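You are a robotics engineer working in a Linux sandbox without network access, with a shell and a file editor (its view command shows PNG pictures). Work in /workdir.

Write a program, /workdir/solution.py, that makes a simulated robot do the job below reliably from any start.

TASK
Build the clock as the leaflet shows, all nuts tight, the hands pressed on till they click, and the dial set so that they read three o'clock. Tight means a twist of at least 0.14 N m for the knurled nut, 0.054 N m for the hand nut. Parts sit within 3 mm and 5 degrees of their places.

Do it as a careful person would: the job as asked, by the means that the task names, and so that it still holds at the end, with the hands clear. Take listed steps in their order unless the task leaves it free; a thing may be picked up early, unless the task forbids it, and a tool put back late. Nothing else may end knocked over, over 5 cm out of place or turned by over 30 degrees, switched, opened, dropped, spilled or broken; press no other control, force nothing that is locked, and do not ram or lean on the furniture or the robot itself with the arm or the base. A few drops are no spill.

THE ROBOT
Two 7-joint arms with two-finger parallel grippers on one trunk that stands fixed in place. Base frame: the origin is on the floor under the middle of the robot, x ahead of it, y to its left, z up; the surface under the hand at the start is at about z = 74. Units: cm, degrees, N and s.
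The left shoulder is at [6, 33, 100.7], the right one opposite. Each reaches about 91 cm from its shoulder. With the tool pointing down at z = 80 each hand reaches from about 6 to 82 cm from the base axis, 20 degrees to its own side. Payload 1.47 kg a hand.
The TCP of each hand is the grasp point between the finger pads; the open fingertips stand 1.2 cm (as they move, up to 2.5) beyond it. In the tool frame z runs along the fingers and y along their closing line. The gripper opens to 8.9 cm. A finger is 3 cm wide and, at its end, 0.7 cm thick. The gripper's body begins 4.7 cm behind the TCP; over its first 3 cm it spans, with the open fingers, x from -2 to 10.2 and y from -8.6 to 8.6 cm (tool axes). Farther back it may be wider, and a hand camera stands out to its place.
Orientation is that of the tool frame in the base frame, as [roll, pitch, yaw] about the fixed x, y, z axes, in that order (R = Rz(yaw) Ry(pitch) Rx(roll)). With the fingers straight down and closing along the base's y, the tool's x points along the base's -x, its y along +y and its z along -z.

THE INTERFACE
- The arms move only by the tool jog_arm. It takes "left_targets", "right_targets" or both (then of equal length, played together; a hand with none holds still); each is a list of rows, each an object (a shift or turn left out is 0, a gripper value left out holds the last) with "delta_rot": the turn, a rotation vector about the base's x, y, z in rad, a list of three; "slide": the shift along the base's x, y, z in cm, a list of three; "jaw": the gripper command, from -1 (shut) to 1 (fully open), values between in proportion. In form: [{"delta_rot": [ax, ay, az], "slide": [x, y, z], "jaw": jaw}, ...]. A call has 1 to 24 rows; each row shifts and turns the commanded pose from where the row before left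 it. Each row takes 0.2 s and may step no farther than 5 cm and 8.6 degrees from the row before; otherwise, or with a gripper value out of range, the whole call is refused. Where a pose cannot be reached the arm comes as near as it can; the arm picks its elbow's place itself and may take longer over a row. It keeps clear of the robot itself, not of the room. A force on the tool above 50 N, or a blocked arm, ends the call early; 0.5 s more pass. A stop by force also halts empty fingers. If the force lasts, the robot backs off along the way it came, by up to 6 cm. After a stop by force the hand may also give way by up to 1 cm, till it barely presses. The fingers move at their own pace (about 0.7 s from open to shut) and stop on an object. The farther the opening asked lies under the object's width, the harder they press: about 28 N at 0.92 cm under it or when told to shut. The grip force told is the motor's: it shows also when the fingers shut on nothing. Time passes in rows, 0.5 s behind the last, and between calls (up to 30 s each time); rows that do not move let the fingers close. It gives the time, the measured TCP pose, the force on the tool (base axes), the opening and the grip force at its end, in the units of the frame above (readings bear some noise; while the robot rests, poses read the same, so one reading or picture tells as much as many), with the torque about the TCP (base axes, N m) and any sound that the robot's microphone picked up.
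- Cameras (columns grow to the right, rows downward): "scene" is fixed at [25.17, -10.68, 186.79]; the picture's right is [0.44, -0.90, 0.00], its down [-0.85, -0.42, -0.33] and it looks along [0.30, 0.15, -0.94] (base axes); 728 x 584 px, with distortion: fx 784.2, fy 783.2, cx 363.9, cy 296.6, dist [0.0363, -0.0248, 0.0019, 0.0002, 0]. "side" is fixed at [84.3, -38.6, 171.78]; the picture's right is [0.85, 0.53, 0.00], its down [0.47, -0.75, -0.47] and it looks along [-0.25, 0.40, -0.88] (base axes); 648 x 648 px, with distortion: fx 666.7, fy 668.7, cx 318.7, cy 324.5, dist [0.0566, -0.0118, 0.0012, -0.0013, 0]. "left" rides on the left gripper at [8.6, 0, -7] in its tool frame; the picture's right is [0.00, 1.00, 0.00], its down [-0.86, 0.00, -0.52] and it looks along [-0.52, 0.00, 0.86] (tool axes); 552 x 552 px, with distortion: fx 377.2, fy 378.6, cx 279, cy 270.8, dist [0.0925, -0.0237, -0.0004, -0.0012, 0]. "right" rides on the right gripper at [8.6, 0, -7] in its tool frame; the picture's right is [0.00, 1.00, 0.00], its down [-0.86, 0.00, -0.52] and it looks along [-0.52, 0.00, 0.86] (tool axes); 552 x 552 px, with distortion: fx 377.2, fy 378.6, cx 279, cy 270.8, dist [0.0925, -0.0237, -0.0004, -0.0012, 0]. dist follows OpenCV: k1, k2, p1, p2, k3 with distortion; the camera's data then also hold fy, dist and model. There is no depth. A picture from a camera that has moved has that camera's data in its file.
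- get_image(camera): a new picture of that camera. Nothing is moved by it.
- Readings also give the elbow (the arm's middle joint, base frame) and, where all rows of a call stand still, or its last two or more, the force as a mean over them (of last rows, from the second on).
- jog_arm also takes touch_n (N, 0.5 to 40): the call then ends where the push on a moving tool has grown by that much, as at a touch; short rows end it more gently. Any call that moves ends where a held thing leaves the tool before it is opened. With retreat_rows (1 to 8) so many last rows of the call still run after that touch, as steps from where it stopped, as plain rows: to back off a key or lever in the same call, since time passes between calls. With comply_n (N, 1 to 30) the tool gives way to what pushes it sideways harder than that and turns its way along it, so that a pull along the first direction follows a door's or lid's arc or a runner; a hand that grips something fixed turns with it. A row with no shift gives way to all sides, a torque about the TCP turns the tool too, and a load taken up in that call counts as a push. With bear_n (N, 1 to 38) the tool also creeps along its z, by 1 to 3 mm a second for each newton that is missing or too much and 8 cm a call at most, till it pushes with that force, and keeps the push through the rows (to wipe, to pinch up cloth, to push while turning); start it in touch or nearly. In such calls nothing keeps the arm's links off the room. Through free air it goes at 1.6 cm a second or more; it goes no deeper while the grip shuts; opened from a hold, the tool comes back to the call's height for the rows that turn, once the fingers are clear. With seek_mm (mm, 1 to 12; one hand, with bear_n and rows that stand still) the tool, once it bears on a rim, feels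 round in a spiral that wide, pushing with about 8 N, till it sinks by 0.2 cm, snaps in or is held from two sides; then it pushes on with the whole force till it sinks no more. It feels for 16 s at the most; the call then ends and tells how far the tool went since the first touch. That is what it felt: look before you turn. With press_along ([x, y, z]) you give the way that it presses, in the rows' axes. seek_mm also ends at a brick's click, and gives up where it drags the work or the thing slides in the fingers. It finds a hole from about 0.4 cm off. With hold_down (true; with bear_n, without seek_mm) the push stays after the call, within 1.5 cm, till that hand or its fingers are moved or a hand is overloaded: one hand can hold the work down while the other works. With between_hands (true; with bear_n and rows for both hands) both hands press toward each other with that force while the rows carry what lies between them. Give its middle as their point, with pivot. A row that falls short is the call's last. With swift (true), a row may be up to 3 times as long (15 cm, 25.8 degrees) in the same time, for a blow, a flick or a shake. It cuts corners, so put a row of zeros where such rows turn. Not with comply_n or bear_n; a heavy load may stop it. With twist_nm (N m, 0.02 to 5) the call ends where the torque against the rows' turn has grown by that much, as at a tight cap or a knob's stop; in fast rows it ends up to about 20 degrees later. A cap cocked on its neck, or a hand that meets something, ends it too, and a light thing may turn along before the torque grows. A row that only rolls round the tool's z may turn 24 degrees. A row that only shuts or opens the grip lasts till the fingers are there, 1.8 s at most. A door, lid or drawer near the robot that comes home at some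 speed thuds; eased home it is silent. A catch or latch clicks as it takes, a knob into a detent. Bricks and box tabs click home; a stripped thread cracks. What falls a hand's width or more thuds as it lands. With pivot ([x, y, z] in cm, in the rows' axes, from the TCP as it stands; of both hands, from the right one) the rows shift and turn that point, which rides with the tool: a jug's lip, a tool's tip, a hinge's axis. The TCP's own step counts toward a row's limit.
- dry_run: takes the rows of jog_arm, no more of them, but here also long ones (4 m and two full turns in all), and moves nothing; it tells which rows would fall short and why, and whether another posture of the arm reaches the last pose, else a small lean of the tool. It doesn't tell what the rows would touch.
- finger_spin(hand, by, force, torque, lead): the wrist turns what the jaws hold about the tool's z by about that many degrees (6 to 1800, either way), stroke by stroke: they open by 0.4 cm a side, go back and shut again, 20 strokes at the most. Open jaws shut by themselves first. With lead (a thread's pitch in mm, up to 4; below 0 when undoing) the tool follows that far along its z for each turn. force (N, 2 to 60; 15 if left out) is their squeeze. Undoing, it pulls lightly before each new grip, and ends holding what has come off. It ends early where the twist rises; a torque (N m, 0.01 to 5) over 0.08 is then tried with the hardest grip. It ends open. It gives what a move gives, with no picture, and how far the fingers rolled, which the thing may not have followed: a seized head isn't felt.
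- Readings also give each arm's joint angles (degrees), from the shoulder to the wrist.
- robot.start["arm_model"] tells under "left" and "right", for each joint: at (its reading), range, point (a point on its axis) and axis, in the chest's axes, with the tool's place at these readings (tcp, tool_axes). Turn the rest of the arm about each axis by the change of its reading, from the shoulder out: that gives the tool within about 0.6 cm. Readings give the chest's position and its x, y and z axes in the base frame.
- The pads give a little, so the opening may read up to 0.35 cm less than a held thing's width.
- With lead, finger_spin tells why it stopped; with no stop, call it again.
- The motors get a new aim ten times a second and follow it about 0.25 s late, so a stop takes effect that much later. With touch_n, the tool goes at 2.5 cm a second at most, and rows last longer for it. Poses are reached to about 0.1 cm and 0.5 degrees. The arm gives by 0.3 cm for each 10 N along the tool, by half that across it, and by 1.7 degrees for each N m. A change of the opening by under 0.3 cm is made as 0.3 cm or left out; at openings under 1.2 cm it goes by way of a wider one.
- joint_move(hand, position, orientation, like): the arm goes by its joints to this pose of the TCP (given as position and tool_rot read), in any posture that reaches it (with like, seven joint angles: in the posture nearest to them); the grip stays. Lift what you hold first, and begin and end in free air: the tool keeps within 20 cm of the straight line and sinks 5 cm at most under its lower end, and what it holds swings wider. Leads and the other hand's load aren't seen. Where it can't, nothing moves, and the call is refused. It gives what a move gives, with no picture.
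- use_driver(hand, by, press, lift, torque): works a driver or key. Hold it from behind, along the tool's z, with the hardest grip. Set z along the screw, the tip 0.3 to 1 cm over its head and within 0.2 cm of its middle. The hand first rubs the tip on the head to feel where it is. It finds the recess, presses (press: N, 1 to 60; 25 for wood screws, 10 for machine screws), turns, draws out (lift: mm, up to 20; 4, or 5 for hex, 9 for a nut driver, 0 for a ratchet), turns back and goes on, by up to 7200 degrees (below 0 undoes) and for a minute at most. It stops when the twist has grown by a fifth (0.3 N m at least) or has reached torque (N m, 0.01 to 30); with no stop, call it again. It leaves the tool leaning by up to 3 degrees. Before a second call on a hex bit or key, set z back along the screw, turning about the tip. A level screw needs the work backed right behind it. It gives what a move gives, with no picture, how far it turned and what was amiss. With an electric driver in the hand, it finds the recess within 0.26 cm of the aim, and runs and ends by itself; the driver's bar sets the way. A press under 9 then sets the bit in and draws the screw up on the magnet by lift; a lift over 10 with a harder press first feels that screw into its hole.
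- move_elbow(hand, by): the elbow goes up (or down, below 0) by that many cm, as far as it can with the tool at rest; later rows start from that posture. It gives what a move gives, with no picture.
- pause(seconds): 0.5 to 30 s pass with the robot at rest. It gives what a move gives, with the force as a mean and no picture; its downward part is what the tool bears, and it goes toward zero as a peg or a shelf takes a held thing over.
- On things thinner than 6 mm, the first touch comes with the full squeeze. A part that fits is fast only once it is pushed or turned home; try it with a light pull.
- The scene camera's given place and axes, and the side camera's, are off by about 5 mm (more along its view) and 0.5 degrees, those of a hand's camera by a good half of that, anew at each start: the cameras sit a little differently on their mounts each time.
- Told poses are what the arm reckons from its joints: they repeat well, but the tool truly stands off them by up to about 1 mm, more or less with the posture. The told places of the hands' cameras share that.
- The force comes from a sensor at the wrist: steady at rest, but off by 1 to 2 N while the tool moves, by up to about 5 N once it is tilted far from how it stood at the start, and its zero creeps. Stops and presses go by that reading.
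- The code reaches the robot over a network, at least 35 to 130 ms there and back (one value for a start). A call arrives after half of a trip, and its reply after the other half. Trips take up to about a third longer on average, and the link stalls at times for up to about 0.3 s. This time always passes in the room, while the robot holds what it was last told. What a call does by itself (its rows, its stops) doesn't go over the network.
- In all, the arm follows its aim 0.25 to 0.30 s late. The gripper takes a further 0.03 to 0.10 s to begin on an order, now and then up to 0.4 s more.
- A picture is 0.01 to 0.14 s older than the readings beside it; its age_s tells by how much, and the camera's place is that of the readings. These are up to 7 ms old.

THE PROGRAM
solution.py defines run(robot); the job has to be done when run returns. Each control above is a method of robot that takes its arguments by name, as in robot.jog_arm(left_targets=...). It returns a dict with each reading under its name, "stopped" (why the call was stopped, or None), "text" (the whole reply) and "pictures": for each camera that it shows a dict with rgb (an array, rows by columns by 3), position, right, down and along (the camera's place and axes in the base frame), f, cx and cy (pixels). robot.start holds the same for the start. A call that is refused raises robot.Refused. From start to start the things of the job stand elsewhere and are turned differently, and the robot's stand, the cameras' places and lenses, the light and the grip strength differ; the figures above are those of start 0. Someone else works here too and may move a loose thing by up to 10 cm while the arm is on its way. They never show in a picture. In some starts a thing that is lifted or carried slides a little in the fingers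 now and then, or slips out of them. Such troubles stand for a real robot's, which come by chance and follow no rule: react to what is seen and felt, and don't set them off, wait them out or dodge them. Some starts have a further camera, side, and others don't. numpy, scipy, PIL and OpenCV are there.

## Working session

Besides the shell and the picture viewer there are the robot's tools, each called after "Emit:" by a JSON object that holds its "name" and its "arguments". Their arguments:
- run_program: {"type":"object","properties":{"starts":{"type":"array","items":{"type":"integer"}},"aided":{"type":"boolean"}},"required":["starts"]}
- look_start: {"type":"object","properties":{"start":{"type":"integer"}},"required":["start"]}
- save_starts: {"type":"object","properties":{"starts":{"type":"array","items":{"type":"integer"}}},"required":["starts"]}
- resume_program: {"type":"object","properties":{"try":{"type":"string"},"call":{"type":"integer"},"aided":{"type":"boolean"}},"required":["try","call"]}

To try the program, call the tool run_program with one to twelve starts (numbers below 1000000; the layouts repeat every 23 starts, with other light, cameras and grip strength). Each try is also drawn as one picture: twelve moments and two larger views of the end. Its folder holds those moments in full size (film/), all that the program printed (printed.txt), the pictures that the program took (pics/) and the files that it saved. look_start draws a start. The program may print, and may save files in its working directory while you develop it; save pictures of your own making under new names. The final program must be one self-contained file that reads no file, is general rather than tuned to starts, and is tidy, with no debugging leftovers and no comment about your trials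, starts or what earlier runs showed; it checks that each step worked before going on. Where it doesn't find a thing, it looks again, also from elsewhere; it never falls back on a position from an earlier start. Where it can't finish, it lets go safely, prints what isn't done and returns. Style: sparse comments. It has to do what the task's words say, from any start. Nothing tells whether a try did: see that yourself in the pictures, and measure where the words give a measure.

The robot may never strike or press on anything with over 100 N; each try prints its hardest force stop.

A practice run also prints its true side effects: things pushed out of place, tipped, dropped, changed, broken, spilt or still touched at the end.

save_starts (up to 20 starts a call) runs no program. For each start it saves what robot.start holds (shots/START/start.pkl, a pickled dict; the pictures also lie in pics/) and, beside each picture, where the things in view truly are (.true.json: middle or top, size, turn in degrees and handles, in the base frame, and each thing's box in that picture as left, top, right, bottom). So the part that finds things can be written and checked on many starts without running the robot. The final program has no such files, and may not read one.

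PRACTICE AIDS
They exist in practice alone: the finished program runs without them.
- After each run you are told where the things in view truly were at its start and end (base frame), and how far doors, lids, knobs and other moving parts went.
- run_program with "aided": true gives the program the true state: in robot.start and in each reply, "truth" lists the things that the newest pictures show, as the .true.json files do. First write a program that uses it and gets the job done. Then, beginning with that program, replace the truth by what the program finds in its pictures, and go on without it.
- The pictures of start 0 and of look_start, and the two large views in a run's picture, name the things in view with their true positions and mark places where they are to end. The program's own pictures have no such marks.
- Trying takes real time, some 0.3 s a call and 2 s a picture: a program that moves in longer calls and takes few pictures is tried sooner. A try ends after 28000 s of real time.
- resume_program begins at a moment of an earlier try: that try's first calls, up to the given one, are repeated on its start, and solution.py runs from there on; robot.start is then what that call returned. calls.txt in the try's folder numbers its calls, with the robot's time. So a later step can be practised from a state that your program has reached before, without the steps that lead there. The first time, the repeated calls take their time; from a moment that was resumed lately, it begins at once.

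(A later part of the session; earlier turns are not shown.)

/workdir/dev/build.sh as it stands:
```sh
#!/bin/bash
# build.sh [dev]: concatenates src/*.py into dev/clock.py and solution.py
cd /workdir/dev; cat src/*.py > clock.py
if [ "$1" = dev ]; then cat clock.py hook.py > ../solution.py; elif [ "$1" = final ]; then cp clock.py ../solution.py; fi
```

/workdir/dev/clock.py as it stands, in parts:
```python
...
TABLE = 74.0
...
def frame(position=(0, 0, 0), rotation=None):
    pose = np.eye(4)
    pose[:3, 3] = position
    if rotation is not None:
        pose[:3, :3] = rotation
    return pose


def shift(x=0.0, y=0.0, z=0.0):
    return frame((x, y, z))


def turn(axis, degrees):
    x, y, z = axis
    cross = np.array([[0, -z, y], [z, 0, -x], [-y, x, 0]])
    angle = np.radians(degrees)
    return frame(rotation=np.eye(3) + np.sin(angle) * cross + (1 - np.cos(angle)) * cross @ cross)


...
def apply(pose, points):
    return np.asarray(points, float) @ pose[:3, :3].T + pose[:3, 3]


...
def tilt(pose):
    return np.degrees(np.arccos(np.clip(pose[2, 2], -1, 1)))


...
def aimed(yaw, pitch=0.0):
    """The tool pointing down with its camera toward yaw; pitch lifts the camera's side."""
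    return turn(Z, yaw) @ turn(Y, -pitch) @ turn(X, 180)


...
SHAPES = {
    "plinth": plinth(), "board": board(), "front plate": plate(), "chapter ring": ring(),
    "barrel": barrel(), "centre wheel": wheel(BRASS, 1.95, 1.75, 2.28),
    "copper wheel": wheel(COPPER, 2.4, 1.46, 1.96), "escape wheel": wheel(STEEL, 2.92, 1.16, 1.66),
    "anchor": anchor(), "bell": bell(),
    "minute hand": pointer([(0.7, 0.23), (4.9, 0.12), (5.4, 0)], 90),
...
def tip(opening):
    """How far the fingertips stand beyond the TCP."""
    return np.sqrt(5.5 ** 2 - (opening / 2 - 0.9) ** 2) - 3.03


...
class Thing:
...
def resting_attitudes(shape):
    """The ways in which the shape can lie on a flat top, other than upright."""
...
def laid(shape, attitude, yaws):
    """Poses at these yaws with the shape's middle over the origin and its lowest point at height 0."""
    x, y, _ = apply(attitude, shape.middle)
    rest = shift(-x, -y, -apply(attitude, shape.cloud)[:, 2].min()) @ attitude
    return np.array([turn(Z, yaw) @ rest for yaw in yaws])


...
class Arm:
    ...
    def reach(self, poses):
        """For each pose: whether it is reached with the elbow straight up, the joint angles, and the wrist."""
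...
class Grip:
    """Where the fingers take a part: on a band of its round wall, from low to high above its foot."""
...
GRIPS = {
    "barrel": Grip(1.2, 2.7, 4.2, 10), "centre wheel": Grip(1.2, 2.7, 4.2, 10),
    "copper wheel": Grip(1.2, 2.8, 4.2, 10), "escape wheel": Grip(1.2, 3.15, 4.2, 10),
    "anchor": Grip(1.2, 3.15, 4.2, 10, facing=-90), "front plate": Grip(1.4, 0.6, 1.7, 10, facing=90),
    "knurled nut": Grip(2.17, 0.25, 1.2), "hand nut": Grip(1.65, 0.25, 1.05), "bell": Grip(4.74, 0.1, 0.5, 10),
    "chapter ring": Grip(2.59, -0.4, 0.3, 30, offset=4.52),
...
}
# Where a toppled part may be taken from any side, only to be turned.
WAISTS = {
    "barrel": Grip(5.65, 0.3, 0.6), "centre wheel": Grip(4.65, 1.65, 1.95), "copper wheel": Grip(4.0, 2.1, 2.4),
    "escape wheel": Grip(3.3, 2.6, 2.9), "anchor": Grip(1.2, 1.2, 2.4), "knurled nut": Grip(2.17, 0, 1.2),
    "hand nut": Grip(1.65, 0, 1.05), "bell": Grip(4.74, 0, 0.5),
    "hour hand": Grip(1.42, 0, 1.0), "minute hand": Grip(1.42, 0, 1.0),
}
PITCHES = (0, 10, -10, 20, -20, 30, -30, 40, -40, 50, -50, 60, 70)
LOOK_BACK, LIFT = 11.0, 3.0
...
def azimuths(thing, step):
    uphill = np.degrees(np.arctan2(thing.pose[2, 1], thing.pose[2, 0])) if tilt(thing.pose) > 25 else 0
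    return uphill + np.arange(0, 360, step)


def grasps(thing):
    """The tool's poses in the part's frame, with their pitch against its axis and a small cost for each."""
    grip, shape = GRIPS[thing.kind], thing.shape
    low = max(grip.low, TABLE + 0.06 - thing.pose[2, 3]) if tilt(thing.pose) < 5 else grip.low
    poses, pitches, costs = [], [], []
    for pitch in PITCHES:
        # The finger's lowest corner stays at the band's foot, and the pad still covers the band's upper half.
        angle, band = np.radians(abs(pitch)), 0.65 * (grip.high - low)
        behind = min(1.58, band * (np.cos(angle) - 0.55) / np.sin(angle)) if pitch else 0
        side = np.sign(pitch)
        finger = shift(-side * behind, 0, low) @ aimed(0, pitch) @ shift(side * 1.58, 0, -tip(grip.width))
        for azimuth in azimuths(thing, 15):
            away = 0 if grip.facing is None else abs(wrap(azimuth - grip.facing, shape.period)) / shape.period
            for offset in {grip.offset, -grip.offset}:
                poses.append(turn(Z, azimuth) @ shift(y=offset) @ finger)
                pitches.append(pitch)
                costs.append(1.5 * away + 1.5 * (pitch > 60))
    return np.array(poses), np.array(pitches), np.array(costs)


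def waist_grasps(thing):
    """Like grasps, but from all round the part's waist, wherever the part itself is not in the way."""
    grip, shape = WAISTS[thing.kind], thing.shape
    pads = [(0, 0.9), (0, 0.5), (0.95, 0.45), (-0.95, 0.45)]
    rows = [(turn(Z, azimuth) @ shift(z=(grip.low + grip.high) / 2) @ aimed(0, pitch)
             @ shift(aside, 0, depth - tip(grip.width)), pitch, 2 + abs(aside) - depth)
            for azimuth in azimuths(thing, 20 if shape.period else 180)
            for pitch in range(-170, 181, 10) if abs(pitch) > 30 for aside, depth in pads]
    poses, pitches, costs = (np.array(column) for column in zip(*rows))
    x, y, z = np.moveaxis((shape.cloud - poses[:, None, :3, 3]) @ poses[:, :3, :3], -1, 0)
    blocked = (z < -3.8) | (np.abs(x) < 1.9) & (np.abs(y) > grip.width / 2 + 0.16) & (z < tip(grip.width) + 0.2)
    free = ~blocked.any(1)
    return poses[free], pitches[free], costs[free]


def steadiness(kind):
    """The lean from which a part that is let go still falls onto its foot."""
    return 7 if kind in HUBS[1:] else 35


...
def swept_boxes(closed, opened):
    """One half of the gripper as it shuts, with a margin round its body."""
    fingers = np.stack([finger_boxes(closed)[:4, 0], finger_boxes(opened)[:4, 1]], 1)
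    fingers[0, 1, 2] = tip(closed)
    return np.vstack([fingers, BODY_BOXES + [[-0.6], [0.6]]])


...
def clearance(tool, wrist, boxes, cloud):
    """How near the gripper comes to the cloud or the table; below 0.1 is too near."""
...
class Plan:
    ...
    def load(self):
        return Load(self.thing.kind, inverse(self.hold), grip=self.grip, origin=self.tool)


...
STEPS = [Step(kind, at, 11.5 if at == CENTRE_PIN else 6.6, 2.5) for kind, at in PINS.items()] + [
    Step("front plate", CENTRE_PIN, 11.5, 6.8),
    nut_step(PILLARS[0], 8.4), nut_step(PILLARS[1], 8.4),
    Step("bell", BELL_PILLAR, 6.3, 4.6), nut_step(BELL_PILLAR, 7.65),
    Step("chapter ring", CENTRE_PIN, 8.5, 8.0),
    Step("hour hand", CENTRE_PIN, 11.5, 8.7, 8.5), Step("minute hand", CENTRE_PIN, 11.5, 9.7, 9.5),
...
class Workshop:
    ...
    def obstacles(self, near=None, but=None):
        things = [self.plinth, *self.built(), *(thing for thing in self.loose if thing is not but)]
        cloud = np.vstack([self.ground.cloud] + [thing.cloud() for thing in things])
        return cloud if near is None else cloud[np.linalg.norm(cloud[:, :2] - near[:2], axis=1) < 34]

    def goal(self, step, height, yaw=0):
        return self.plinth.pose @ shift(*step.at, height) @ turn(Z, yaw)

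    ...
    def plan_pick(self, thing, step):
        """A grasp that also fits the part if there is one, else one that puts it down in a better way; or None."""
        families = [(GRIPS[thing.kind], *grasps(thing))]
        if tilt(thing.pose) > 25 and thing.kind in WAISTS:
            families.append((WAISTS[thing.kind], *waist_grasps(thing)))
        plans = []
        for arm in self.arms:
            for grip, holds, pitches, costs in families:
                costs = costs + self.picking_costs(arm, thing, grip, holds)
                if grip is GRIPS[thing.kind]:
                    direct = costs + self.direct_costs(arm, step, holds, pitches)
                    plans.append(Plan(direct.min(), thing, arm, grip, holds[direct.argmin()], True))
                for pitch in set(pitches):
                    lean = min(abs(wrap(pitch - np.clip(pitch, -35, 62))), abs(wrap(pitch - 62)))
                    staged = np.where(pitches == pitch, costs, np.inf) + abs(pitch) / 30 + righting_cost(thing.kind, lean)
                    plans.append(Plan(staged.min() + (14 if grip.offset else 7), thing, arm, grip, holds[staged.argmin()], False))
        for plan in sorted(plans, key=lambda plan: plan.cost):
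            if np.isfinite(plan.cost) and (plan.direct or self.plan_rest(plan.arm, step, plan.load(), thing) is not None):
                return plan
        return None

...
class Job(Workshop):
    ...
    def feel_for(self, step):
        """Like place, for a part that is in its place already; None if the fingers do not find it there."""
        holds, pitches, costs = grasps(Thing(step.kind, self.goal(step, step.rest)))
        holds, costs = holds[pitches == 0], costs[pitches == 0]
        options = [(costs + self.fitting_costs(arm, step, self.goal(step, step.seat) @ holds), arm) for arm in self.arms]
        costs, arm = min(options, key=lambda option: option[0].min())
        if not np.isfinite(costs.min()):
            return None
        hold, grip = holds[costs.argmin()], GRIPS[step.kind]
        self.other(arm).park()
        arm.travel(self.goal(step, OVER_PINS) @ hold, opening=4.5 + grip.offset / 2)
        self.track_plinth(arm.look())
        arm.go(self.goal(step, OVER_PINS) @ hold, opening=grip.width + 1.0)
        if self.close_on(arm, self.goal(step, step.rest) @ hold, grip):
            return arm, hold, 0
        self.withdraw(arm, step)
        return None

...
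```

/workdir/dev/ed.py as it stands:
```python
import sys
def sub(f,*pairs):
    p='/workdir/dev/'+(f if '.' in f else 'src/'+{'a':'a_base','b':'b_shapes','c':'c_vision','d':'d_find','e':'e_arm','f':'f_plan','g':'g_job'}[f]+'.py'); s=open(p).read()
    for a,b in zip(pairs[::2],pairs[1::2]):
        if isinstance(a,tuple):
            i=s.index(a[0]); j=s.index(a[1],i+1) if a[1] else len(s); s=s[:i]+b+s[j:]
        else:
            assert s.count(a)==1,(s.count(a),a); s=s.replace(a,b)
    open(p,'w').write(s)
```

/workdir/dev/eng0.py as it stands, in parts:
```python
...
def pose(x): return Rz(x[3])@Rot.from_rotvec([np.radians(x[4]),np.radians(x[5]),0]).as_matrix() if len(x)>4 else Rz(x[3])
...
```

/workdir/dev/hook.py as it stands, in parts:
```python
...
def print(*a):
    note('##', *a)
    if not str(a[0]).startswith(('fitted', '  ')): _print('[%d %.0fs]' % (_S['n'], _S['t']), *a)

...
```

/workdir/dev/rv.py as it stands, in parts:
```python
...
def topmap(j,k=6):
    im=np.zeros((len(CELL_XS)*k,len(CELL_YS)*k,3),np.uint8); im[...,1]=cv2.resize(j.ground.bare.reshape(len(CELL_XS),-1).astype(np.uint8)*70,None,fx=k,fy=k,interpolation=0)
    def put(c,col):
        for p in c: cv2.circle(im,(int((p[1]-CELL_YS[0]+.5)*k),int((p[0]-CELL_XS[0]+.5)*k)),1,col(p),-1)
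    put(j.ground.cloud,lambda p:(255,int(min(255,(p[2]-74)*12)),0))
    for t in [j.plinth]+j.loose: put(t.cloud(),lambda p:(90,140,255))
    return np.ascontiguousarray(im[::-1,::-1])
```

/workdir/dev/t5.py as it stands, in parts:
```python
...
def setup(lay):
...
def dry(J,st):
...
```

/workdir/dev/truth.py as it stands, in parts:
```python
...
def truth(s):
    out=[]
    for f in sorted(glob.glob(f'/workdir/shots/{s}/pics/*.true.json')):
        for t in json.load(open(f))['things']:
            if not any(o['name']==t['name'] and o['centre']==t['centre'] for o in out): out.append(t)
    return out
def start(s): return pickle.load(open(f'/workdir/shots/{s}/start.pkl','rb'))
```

```bash
cd /workdir/dev
python - <<'EOF'
from ed import sub
sub('g', "        for lean in [0, 30, 45, 55, 62, 70, -20, -28, -35, -42] + [load.pitch] * (-52 < load.pitch < 74):", "        for lean in (np.clip(load.pitch, -52, 74), 0, 30, 45, 55, 62, 70, -20, -28, -35, -42):")
EOF
./build.sh; export OMP_NUM_THREADS=1; (python t5.py $(seq 0 2 22) > /tmp/a.txt 2>&1 &  python t5.py $(seq 1 2 22) > /tmp/b.txt 2>&1; wait); cat /tmp/a.txt /tmp/b.txt | grep -v '^  ' | sort -n; grep '^  ' /tmp/a.txt | tail -5
```

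```text
0 [58.  6.] 6s knurut R0/7.2> L0/1.2
1 [63.  3.] 7s knurut R10/7.9> L0/1.2; hournd L10/8.3> L0/1.1; minund L40/12.4^> L0/1.0; handut L20/8.5> L0/0.8
2 [58.  4.] 7s knurut R0/7.3> L0/1.2
3 [62. -3.] 5s knurut NOPLAN([ 94. -28.  75.]); minund L10/8.8> R0/1.0
4 [64. -3.] 7s anchor R10/5.3; hournd L10/8.7> L0/1.1; handut R10/7.9> L0/0.8
5 [63.  9.] 7s centel L50/10.6> L0/1.3; hournd L10/8.3> L0/1.0; minund L10/7.9> L0/0.8
6 [46.  7.] 7s hournd L10/8.8> R0/1.2; minund L10/8.5> L0/0.8
7 [ 65. -11.] 8s coppel L0/7.2> R0/2.7; escael L0/7.2> R0/2.8; anchor L0/7.6> R0/3.3; knurut R20/8.6> L0/0.4; knurut NOPLAN([90. 18. 75.]); hournd L-10/8.2> R0/1.1
8 [38. -5.] 6s escael L-30/9.8^> L0/2.7; knurut L10/7.9> R0/0.7
9 [ 58. -12.] 6s anchor L10/6.1; knurut R10/7.9> L0/1.0
10 [57. -6.] 6s bellll L20/8.9^> R0/0.9; knurut L0/7.9> R0/1.0
11 [64. -4.] 12s coppel R-40/11.0> L0/2.6; anchor L10/6.8; knurut R0/7.2> R0/7.2> R0/7.2> R0/7.2> STUCK; bellll L30/9.8> R0/1.7; hournd L10/8.4> L0/1.2
12 [56.  1.] 6s minund L-10/8.3> L0/0.8
13 [62. -9.] 7s coppel L-10/8.0; anchor R-10/6.9; hournd L0/7.3> R0/1.1; minund L0/7.4> R0/1.0
14 [56. -1.] 7s barrel L20/8.5> L10/2.1; anchor NOPLAN([77. 31. 75.]); minund L-10/8.3> L0/1.1
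15 [ 52. -16.] 6s coppel R10/5.6; handut L20/8.5> R0/0.8
16 [58.  1.] 6s knurut R10/7.9> L0/1.0
17 [61. -8.] 6s barrel L10/2.9^; anchor L-10/8.5> R0/3.2
18 [37. -4.] 5s knurut R10/7.9> L0/0.4; knurut NOPLAN([ 79. -14.  75.])
19 [55.  9.] 6s anchor L10/5.6
20 [41. -4.] 7s bellll L-30/9.6^> L0/1.0
21 [54. -9.] 6s barrel L-30/10.1^> R10/2.1; centel L30/9.2> R0/1.3; knurut none; minund L10/7.9> R0/0.9
22 [59.  5.] 7s knurut R0/7.2> L0/1.1; handut L10/7.9> R0/0.8
```

```bash
cd /workdir/dev; cat > t8.py <<'EOF'
from t5 import *
for lay in (3,7,11,14,18,21):
    print(lay,[(t['name'][:7],t['centre'],t.get('tilt')) for t in TR.truth(lay) if t['name'] in ('knurled nut',) or t.get('tilt',0)>20 or 'plinth' in t['name']], os.path.exists(f'stock/{lay+46}.pkl'))
J=setup(11); 
for st in STEPS[6:8]+[STEPS[9]]:
    g=J.goal(st,st.seat); 
    for a in J.arms:
        T=np.array([frame(g[:3,3]+[0,0,h])@aimed(0) for h in (2.7,5.5,8.2)]); r,an,_=a.reach(T); print(g[:3,3],a.side,r,an[:,3].round())
ims=[]
for lay in (14,18):
    J=setup(lay); im=topmap(J,4); ims.append(im)
    for t in J.loose:
        if t.kind in ('anchor','knurled nut'): print(lay,t.kind,t.pose[:3,3],tilt(t.pose),t.pose[:3,2])
cv2.imwrite('/workdir/view/a.png',np.hstack(ims)[...,::-1])
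EOF
OMP_NUM_THREADS=1 python t8.py
```

```text
3 [('clock p', [62.1, -2.7, 79.7], 0), ('knurled', [74.7, 18.0, 74.6], 0), ('knurled', [45.7, -33.3, 74.6], 0)] True
7 [('clock p', [65.1, -11.1, 79.7], 0), ('knurled', [90.3, 18.1, 74.6], 0), ('knurled', [50.0, -22.4, 74.6], 0), ('knurled', [84.5, -40.4, 74.6], 0)] False
11 [('clock p', [63.8, -4.0, 79.7], 0), ('copper ', [62.8, 11.6, 75.7], 64), ('knurled', [52.1, 7.9, 74.6], 0), ('knurled', [45.8, -7.3, 74.6], 0), ('knurled', [62.1, -42.7, 74.6], 0)] True
14 [('clock p', [55.8, -0.9, 79.7], 0), ('clock a', [76.6, 31.5, 75.1], 86), ('knurled', [71.0, 29.3, 74.6], 0), ('knurled', [68.5, -19.4, 74.6], 0), ('knurled', [43.1, -42.5, 74.6], 0)] True
18 [('clock p', [37.1, -4.1, 79.7], 0), ('knurled', [71.2, -7.2, 74.6], 0), ('knurled', [78.6, -22.0, 74.6], 0)] True
21 [('clock p', [54.1, -8.9, 79.7], 0), ('knurled', [34.1, -4.5, 74.6], 0), ('knurled', [73.8, -53.6, 74.6], 0)] False
[56.27 -2.1  81.18] left [ True  True  True] [90. 88. 86.]
[56.27 -2.1  81.18] right [ True  True  True] [97. 95. 93.]
[71.88 -2.65 81.18] left [False False False] [12. 10.  7.]
[71.88 -2.65 81.18] right [False False False] [24. 25.  8.]
[72.66 -8.69 80.43] left [False False False] [10.  9.  7.]
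[72.66 -8.69 80.43] right [ True  True  True] [44. 41. 34.]
14 anchor [76.27 33.33 74.61] 83.10657279783314 [ 0.28 -0.95  0.12]
14 knurled nut [ 68.6  -19.27  74.  ] 0.0 [0. 0. 1.]
14 knurled nut [ 43.24 -42.32  74.  ] 0.0 [0. 0. 1.]
14 knurled nut [71.24 29.11 74.  ] 0.0 [0. 0. 1.]
18 anchor [41.87 27.33 74.  ] 8.537736462515939e-07 [0. 0. 1.]
18 knurled nut [ 78.69 -21.8   74.  ] 0.0 [0. 0. 1.]
18 knurled nut [71.29 -6.91 74.  ] 0.0 [0. 0. 1.]
18 knurled nut [ 79.3  -13.51  75.33] 102.69615821284955 [-0.98 -0.   -0.22]
```

View /workdir/view/a.png

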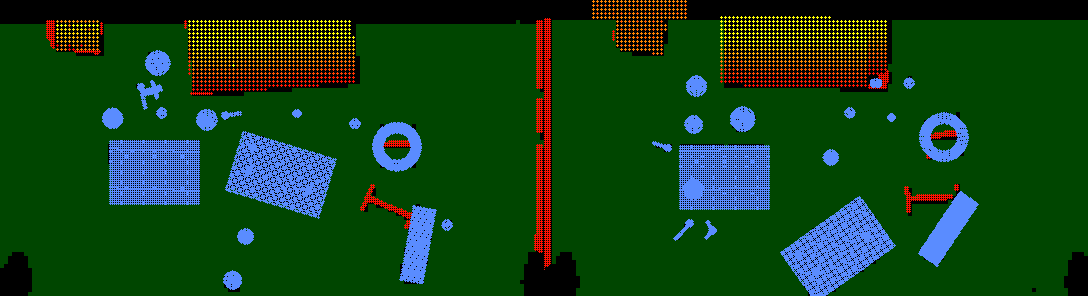

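```bash
cd /workdir/dev; cat > t8.py <<'EOF'
from t5 import *
print(np.ptp([TR.start(s)['chest position'] for s in range(40)],axis=0), np.ptp([TR.start(s)['arm_model']['left']['point'][1] for s in range(40)],axis=0))
for lay in range(23):
    J=setup(lay); o=[]
    for st in STEPS:
        g=J.goal(st,st.seat); o.append(min(np.linalg.norm(a.shoulder-g[:2,3]) for a in J.arms))
    print(lay,'%.1f'%max(o),end='; ')
J=setup(14); t=[t for t in J.loose if t.kind=='anchor'][0]; a=J.arms[0]
for grip,(H,P,C) in ((GRIPS['anchor'],grasps(t)),(WAISTS['anchor'],waist_grasps(t))):
    T=t.pose@H; use=-T[:,2,2]>np.cos(np.radians(62)); T=T[use]; P=P[use]; r,an,w=a.reach(T); r2=a.reach(T@shift(z=-11))[0]; r3=a.reach(T@shift(z=-5.5))[0]
    cl=J.obstacles(t.middle,t); 
    g=np.array([clearance(x,ww,swept_boxes(grip.width,grip.opening),cl) for x,ww in zip(T,w)])>.1
    g2=np.array([clearance(x,ww,swept_boxes(grip.width,grip.width+.8),cl) for x,ww in zip(T,w)])>.1
    g0=np.array([clearance(x,ww,swept_boxes(grip.width,grip.opening),cl[:0]) for x,ww in zip(T,w)])>.1
    print('\n',len(T),'reach',r.sum(),(r&r2).sum(),(r&r3).sum(),'table',g0.sum(),(g0&r).sum(),'clear',g.sum(),(g&r).sum(),(g&r&r3).sum(),(g2&r&r3).sum())
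a=cv2.imread('/workdir/shots/7/pics/000_scene.png'); b=cv2.imread('/workdir/shots/14/pics/000_scene.png')
cv2.imwrite('/workdir/view/a.png',np.hstack([a[:420,:600],b[:420,:600]]))
EOF
OMP_NUM_THREADS=1 python t8.py
```

```text
[0.03 0.04 0.04] [0. 0. 0.]
0 60.9; 1 65.5; 2 61.2; 3 66.4; 4 68.5; 5 64.3; 6 51.8; 7 67.1; 8 47.4; 9 63.8; 10 65.8; 11 72.5; 12 60.1; 13 66.8; 14 62.6; 15 56.4; 16 61.4; 17 64.0; 18 42.7; 19 57.8; 20 49.3; 21 61.1; 22 63.0; 
 56 reach 12 12 12 table 1 0 clear 0 0 0 0Traceback (most recent call last):
  File "/workdir/dev/t8.py", line 10, in <module>
    T=t.pose@H; use=-T[:,2,2]>np.cos(np.radians(62)); T=T[use]; P=P[use]; r,an,w=a.reach(T); r2=a.reach(T@shift(z=-11))[0]; r3=a.reach(T@shift(z=-5.5))[0]
                                                                                 ~~~~~~~^^^
  File "/workdir/dev/clock.py", line 1022, in reach
    if np.abs(error).max() < 1e-4:
       ~~~~~~~~~~~~~~~~~^^
    return umr_maximum(a, axis, None, out, keepdims, initial, where)
ValueError: zero-size array to reduction operation maximum which has no identity
```

View /workdir/view/a.png

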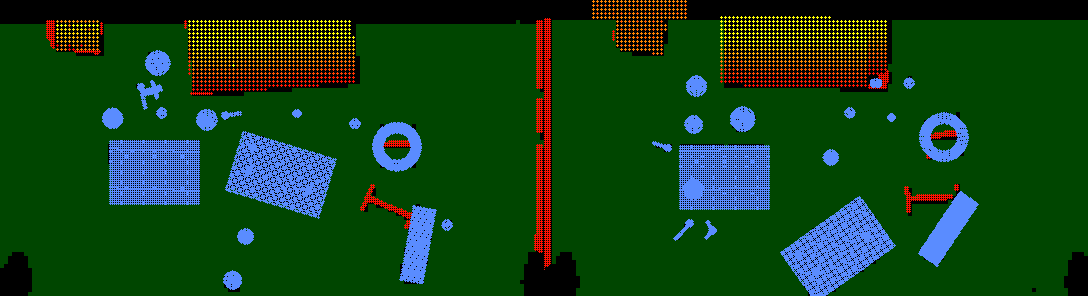

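```bash
cd /workdir/dev
python - <<'EOF'
from ed import sub
sub('f', ('# Where a toppled part may', 'PITCHES ='), '''# Where a toppled part may be taken at any pitch, only to be turned: width, height, distance from the axis, bearing.
WAISTS = {
    "barrel": [(5.65, 0.43)], "centre wheel": [(4.65, 1.8)], "copper wheel": [(4.0, 2.25)], "escape wheel": [(3.3, 2.77)],
    "anchor": [(1.2, 1.2), (0.5, 2.8, 1.7, -36.4), (0.5, 2.8, 1.7, -143.6)], "bell": [(4.74, 0.3)],
    "knurled nut": [(2.17, 0.6)], "hand nut": [(1.65, 0.55)], "hour hand": [(1.42, 0.55)], "minute hand": [(1.42, 0.55)],
}
''', ('def waist_grasps', 'def steadiness'), '''def waist_grasps(thing, width, height, distance=0, bearing=None):
    """Like grasps, but from all round one of the part's waists, wherever the part itself is not in the way."""
    shape = thing.shape
    bearings = azimuths(thing, 20 if shape.period else 180) if bearing is None else (bearing, bearing + 180)
    waist = frame(apply(turn(Z, bearing or 0), (distance, 0, height)))
    pads = [(0, 0.9), (0, 0.5), (0.95, 0.45), (-0.95, 0.45)]
    rows = [(waist @ turn(Z, azimuth) @ aimed(0, pitch) @ shift(aside, 0, depth - tip(width)), pitch, 2 + abs(aside) - depth)
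            for azimuth in bearings for pitch in range(-170, 181, 10) if abs(pitch) > 30 for aside, depth in pads]
    poses, pitches, costs = (np.array(column) for column in zip(*rows))
    x, y, z = np.moveaxis((shape.cloud - poses[:, None, :3, 3]) @ poses[:, :3, :3], -1, 0)
    blocked = (z < -3.8) | (np.abs(x) < 1.8) & (np.abs(y) > width / 2 + 0.16) & (z < tip(width) + 0.2)
    free = ~blocked.any(1)
    return Grip(width, height - 0.15, height + 0.15), poses[free], pitches[free], costs[free]


''', "    return np.array(poses), np.array(pitches), np.array(costs)\n", "    return grip, np.array(poses), np.array(pitches), np.array(costs)\n")
sub('g', ('        families = [(GRIPS', '        plans = []'), '''        families = [grasps(thing)]
        if tilt(thing.pose) > 25:
            families += [waist_grasps(thing, *waist) for waist in WAISTS.get(thing.kind, [])]
''', "        holds, pitches, costs = grasps(Thing(", "        grip, holds, pitches, costs = grasps(Thing(",
"        hold, grip = holds[costs.argmin()], GRIPS[step.kind]\n", "        hold = holds[costs.argmin()]\n")
EOF
./build.sh; cat > t9.py <<'EOF'
# coverage of the planner over toppled poses
from t5 import *
rng=np.random.default_rng(int(sys.argv[1]))
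for kind in sys.argv[2:]:
    kind=[k for k in SHAPES if k.startswith(kind)][0]; st=[s for s in STEPS if s.kind==kind][0]; sh=SHAPES[kind]
    for A in resting_attitudes(sh):
        out=[]; t0=time.time()
        for i in range(4):
            J=setup(0); J.loose=[t for t in J.loose if t.kind!=kind]; cl=J.obstacles()
            while True:
                c=np.array([rng.uniform(35,76),rng.uniform(-45,45)])
                if np.linalg.norm(cl[:,:2]-c,axis=1).min()>5: break
            J.loose.append(Thing(kind,shift(*c,TABLE)@laid(sh,A,[rng.uniform(0,360)])[0])); o,w=dry(J,st); out.append(o)
        print(kind[:6],'t%.0f'%tilt(A),A[2,:2],'%.0fs'%(time.time()-t0),' |'.join(out).replace('> L0/','>').replace('> R0/','>'),flush=True)
EOF
export OMP_NUM_THREADS=1; (python t9.py 1 barrel centre copper escape knurled bell > /tmp/a.txt 2>&1 &  python t9.py 2 anchor hour minute "hand n" > /tmp/b.txt 2>&1; wait); cat /tmp/a.txt /tmp/b.txt | cut -c1-260
python -c "
import cv2,numpy as np
a=cv2.imread('/workdir/shots/7/pics/000_scene.png'); b=cv2.imread('/workdir/shots/14/pics/000_scene.png')
cv2.imwrite('/workdir/view/a.png',np.hstack([a[:380,100:650],b[:380,50:500]]))"
```

```text
barrel t122 [0.85 0.  ] 4s  Rw90/14.4^> L10/2.1 | Rw110/26.4^>t48 Lw90/14.0> L10/2.1 | Lw90/14.0> L10/2.1 | Lw120/27.4^>t58 Rw90/14.0^> L10/2.1
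barrel t180 [0. 0.] 5s  Lw150/31.8^>t80 Rw90/14.0^> L10/2.1 | Lw140/30.8>t70 Rw140/30.8^>t70 Lw140/30.8>t70 Rw90/14.0^> STUCK | Lw-130/32.7>t95 Lw-70/15.1> L10/2.1 | Rw140/30.8>t70 Lw90/14.0> L10/2.1
centre t128 [0.79 0.  ] 3s  Rw110/26.7^>t48 R0/2.5 | Rw100/26.6>t38 R0/2.5 | Rw100/25.7>t38 R0/2.5 | Rw100/25.7>t38 R0/2.5
centre t47 [0.73 0.  ] 2s  R0/2.6 | R30/8.8^>0.9 | L0/2.6 | L-10/5.6
centre t180 [0. 0.] 6s  Lw-120/31.4>t85 Lw150/31.6^>t88 Lw150/31.6^>t88 Lw100/25.7>t38 STUCK | Rw150/31.9>t88 Lw150/31.6^>t88 Lw100/25.7>t38 R0/2.6 | Rw150/31.6>t88 Lw100/25.7>t38 R0/2.6 | Rw-130/32.5^>t95 Lw150/31.6^>t88 Lw100/25.7>t38 R0/2.6
copper t60 [0.86 0.  ] 2s  R0/5.0 | R10/5.0 | L60/9.7>2.6 | L-10/6.3
copper t128 [0.78 0.  ] 3s  Rw100/25.9^>t38 L0/5.4^ | Rw100/25.7^>t38 L0/5.4^ | Rw100/25.8^>t38 L0/5.4^ | Rw100/25.7^>t38 L0/5.4^
copper t180 [0. 0.] 3s  Rw150/31.7^>t88 L0/5.4^ | Rw150/31.6^>t88 L0/5.4^ | Rw160/32.5^>t98 Rw100/25.7^>t38 L0/5.4^ | Lw150/31.6^>t88 Lw150/31.6^>t88 R10/5.0
escape t71 [0.94 0.  ] 3s  L60/9.6>2.7 | R60/10.3^>2.7 | L50/9.6>2.7 | R50/9.6^>2.7
escape t131 [0.75 0.  ] 3s  Rw120/27.6>t58 R-10/6.4 | Rw100/26.3^>t30 R-10/6.4 | Rw100/26.2>t30 R-10/6.4 | Lw100/26.3>t30 R50/9.6^>2.7
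escape t180 [0. 0.] 3s  Rw150/32.0>t88 R-10/6.4 | Lw150/32.1^>t88 Lw150/32.0^>t88 R-10/6.4 | Rw150/32.4>t88 R-10/6.4 | Lw150/32.1^>t88 Lw150/32.0^>t88 R-10/6.4
knurle t90 [1. 0.] 3s  Lw70/12.2>0.3 | Rw70/12.4^>0.3 | Lw90/12.9>0.3 | Rw70/12.2^>0.3
bell t180 [0. 0.] 7s  Rw150/32.3^>t88 Lw150/32.0^>t88 Rw150/32.0^>t88 Lw150/32.0^>t88 STUCK | Rw150/32.0^>t88 Lw150/32.0^>t88 Rw150/32.0^>t88 Lw150/32.0^>t88 STUCK | Rw150/32.1^>t88 Lw150/32.0^>t88 Rw150/32.0^>t88 Lw150/32.0^>t88 STUCK | Rw150/32.0^>t88 Lw150/
anchor t55 [-0.8   0.21] 2s  R0/5.0^ | L10/6.3 | R0/4.5 | R10/5.9
anchor t86 [ 0.31 -0.95] 4s  Rw-40/15.2^>2.6 | Rw60/13.6^>2.6 | Lw60/13.1>2.7 | Rw60/13.4^>2.6
anchor t86 [ 0.75 -0.66] 4s  Rw50/12.6^>2.6 | Rw50/12.6^>2.6 | Rw50/12.6^>2.6 | Lw50/12.6>2.6
anchor t87 [-0.5  -0.86] 4s  Lw50/12.8>3.2 | Lw90/25.3^>t28 R0/4.9 | Rw50/12.8^>3.2 | Lw70/22.6^>3.2
anchor t68 [0.   0.93] 3s  R50/9.5^>2.6 | L60/9.5^>2.6 | R-10/6.7^ | R40/9.5^>2.6
anchor t147 [0.44 0.33] 6s  Rw110/28.7^>t80 L-10/6.1 | Lw110/28.7>t80 R0/5.2 | Rw130/30.4>t85 R0/5.2 | Rw110/28.7^>t80 L-10/6.1
anchor t55 [0.66 0.48] 3s  R0/5.0 | L40/9.2>2.7 | L-10/6.2 | L50/9.4>2.6
anchor t131 [0.   0.76] 5s  Lw110/28.1^>t80 R-10/6.6 | Lw90/26.4^>t28 R-10/6.5 | Lw100/27.3^>t38 R-10/6.5 | Rw100/27.2>t38 R-10/6.4
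anchor t97 [-0.1  -0.99] 4s  Rw80/24.5^>2.6 | Lw80/24.5^>3.1 | Lw80/24.9^>3.1 | Rw80/24.5^>2.6
anchor t146 [-0.55  0.15] 6s  Rw110/28.6^>t80 L-10/6.3 | Rw110/28.6^>t80 L-10/6.3 | Rw110/28.6^>t80 L-10/6.3 | Rw110/28.8^>t80 L-10/6.3
anchor t180 [0. 0.] 7s  Lw140/31.2>t95 Rw50/12.9^>3.2 | Rw140/31.2^>t78 R-10/6.4 | Rw140/31.2^>t95 Lw60/12.9>3.2 | Rw140/31.3^>t110 Lw60/12.9>3.2
hour h t136 [-0.25 -0.65] 1s  NOPLAN([68. 42. 75.]) | NOPLAN([ 56. -11.  75.]) | NOPLAN([ 35. -27.  75.]) | NOPLAN([43.  4. 75.])
hour h t136 [-0.25  0.65] 1s  NOPLAN([ 56. -16.  75.]) | NOPLAN([39.  3. 75.]) | NOPLAN([ 37. -15.  75.]) | NOPLAN([ 36. -41.  75.])
hour h t90 [-0.14  0.99] 1s  NOPLAN([44. -4. 75.]) | NOPLAN([ 39. -28.  75.]) | NOPLAN([36. 16. 75.]) | NOPLAN([ 61. -43.  75.])
hour h t90 [-0.14 -0.99] 1s  NOPLAN([ 76. -42.  75.]) | NOPLAN([38.  7. 75.]) | NOPLAN([ 64. -41.  75.]) | NOPLAN([ 67. -41.  75.])
hour h t90 [ 0.89 -0.46] 1s  NOPLAN([72. 36. 75.]) | NOPLAN([60. 39. 75.]) | NOPLAN([35. 24. 75.]) | NOPLAN([ 74. -41.  75.])
hour h t90 [0.57 0.82] 1s  NOPLAN([63. 42. 75.]) | NOPLAN([ 41. -32.  75.]) | NOPLAN([ 72. -35.  75.]) | NOPLAN([36. -4. 75.])
hour h t90 [0.89 0.46] 1s  NOPLAN([63. 36. 75.]) | NOPLAN([ 44. -45.  75.]) | NOPLAN([ 68. -35.  75.]) | NOPLAN([ 72. -35.  75.])
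hour h t90 [1. 0.] 4s  Rw70/13.2^>1.0 | Lw70/13.7>1.0 | Rw70/13.7^>1.0 | Lw90/13.3>1.0
hour h t180 [0. 0.] 1s  NOPLAN([ 57. -16.  74.]) | NOPLAN([ 42. -15.  74.]) | NOPLAN([73. 31. 74.]) | NOPLAN([ 44. -31.  74.])
hour h t90 [ 0.57 -0.82] 1s  NOPLAN([ 44. -40.  75.]) | NOPLAN([64. 44. 75.]) | NOPLAN([ 38. -22.  75.]) | NOPLAN([ 69. -36.  75.])
minute t135 [-0.69 -0.17] 1s  NOPLAN([45. -9. 75.]) | NOPLAN([41.  6. 75.]) | NOPLAN([ 36. -37.  75.]) | NOPLAN([ 41. -19.  75.])
minute t90 [-1.  -0.1] 1s  NOPLAN([45.  3. 75.]) | NOPLAN([ 67. -38.  75.]) | NOPLAN([ 58. -13.  75.]) | NOPLAN([41. -8. 75.])
minute t90 [ 1.  -0.1] 1s  NOPLAN([ 68. -34.  75.]) | NOPLAN([ 40. -22.  75.]) | NOPLAN([ 71. -33.  75.]) | NOPLAN([ 62. -12.  75.])
minute t90 [-0.75  0.66] 1s  NOPLAN([40.  4. 75.]) | NOPLAN([41. -4. 75.]) | NOPLAN([70. 41. 75.]) | NOPLAN([ 67. -43.  75.])
minute t90 [0.12 0.99] 4s  Rw90/13.6^>0.8 | Lw70/13.2>0.9 | Lw70/13.2>0.9 | Rw90/13.3^>0.8
minute t90 [-0.35  0.94] 1s  NOPLAN([ 75. -35.  75.]) | NOPLAN([ 73. -45.  75.]) | NOPLAN([60. 42. 75.]) | NOPLAN([ 45. -10.  75.])
minute t90 [0.57 0.82] 1s  NOPLAN([ 42. -11.  75.]) | NOPLAN([62. 40. 75.]) | NOPLAN([41.  5. 75.]) | NOPLAN([ 36. -42.  75.])
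minute t180 [0. 0.] 1s  NOPLAN([41.  6. 74.]) | NOPLAN([39.  4. 74.]) | NOPLAN([ 42. -14.  74.]) | NOPLAN([ 49. -32.  74.])
minute t90 [0.89 0.46] 1s  NOPLAN([67. 45. 75.]) | NOPLAN([ 41. -40.  75.]) | NOPLAN([ 41. -10.  75.]) | NOPLAN([75. 44. 75.])
hand n t90 [1. 0.] 3s  Rw60/12.7^>0.8 | Rw-40/13.6^>0.8 | Rw60/12.7^>0.8 | Lw80/13.5>0.8
```

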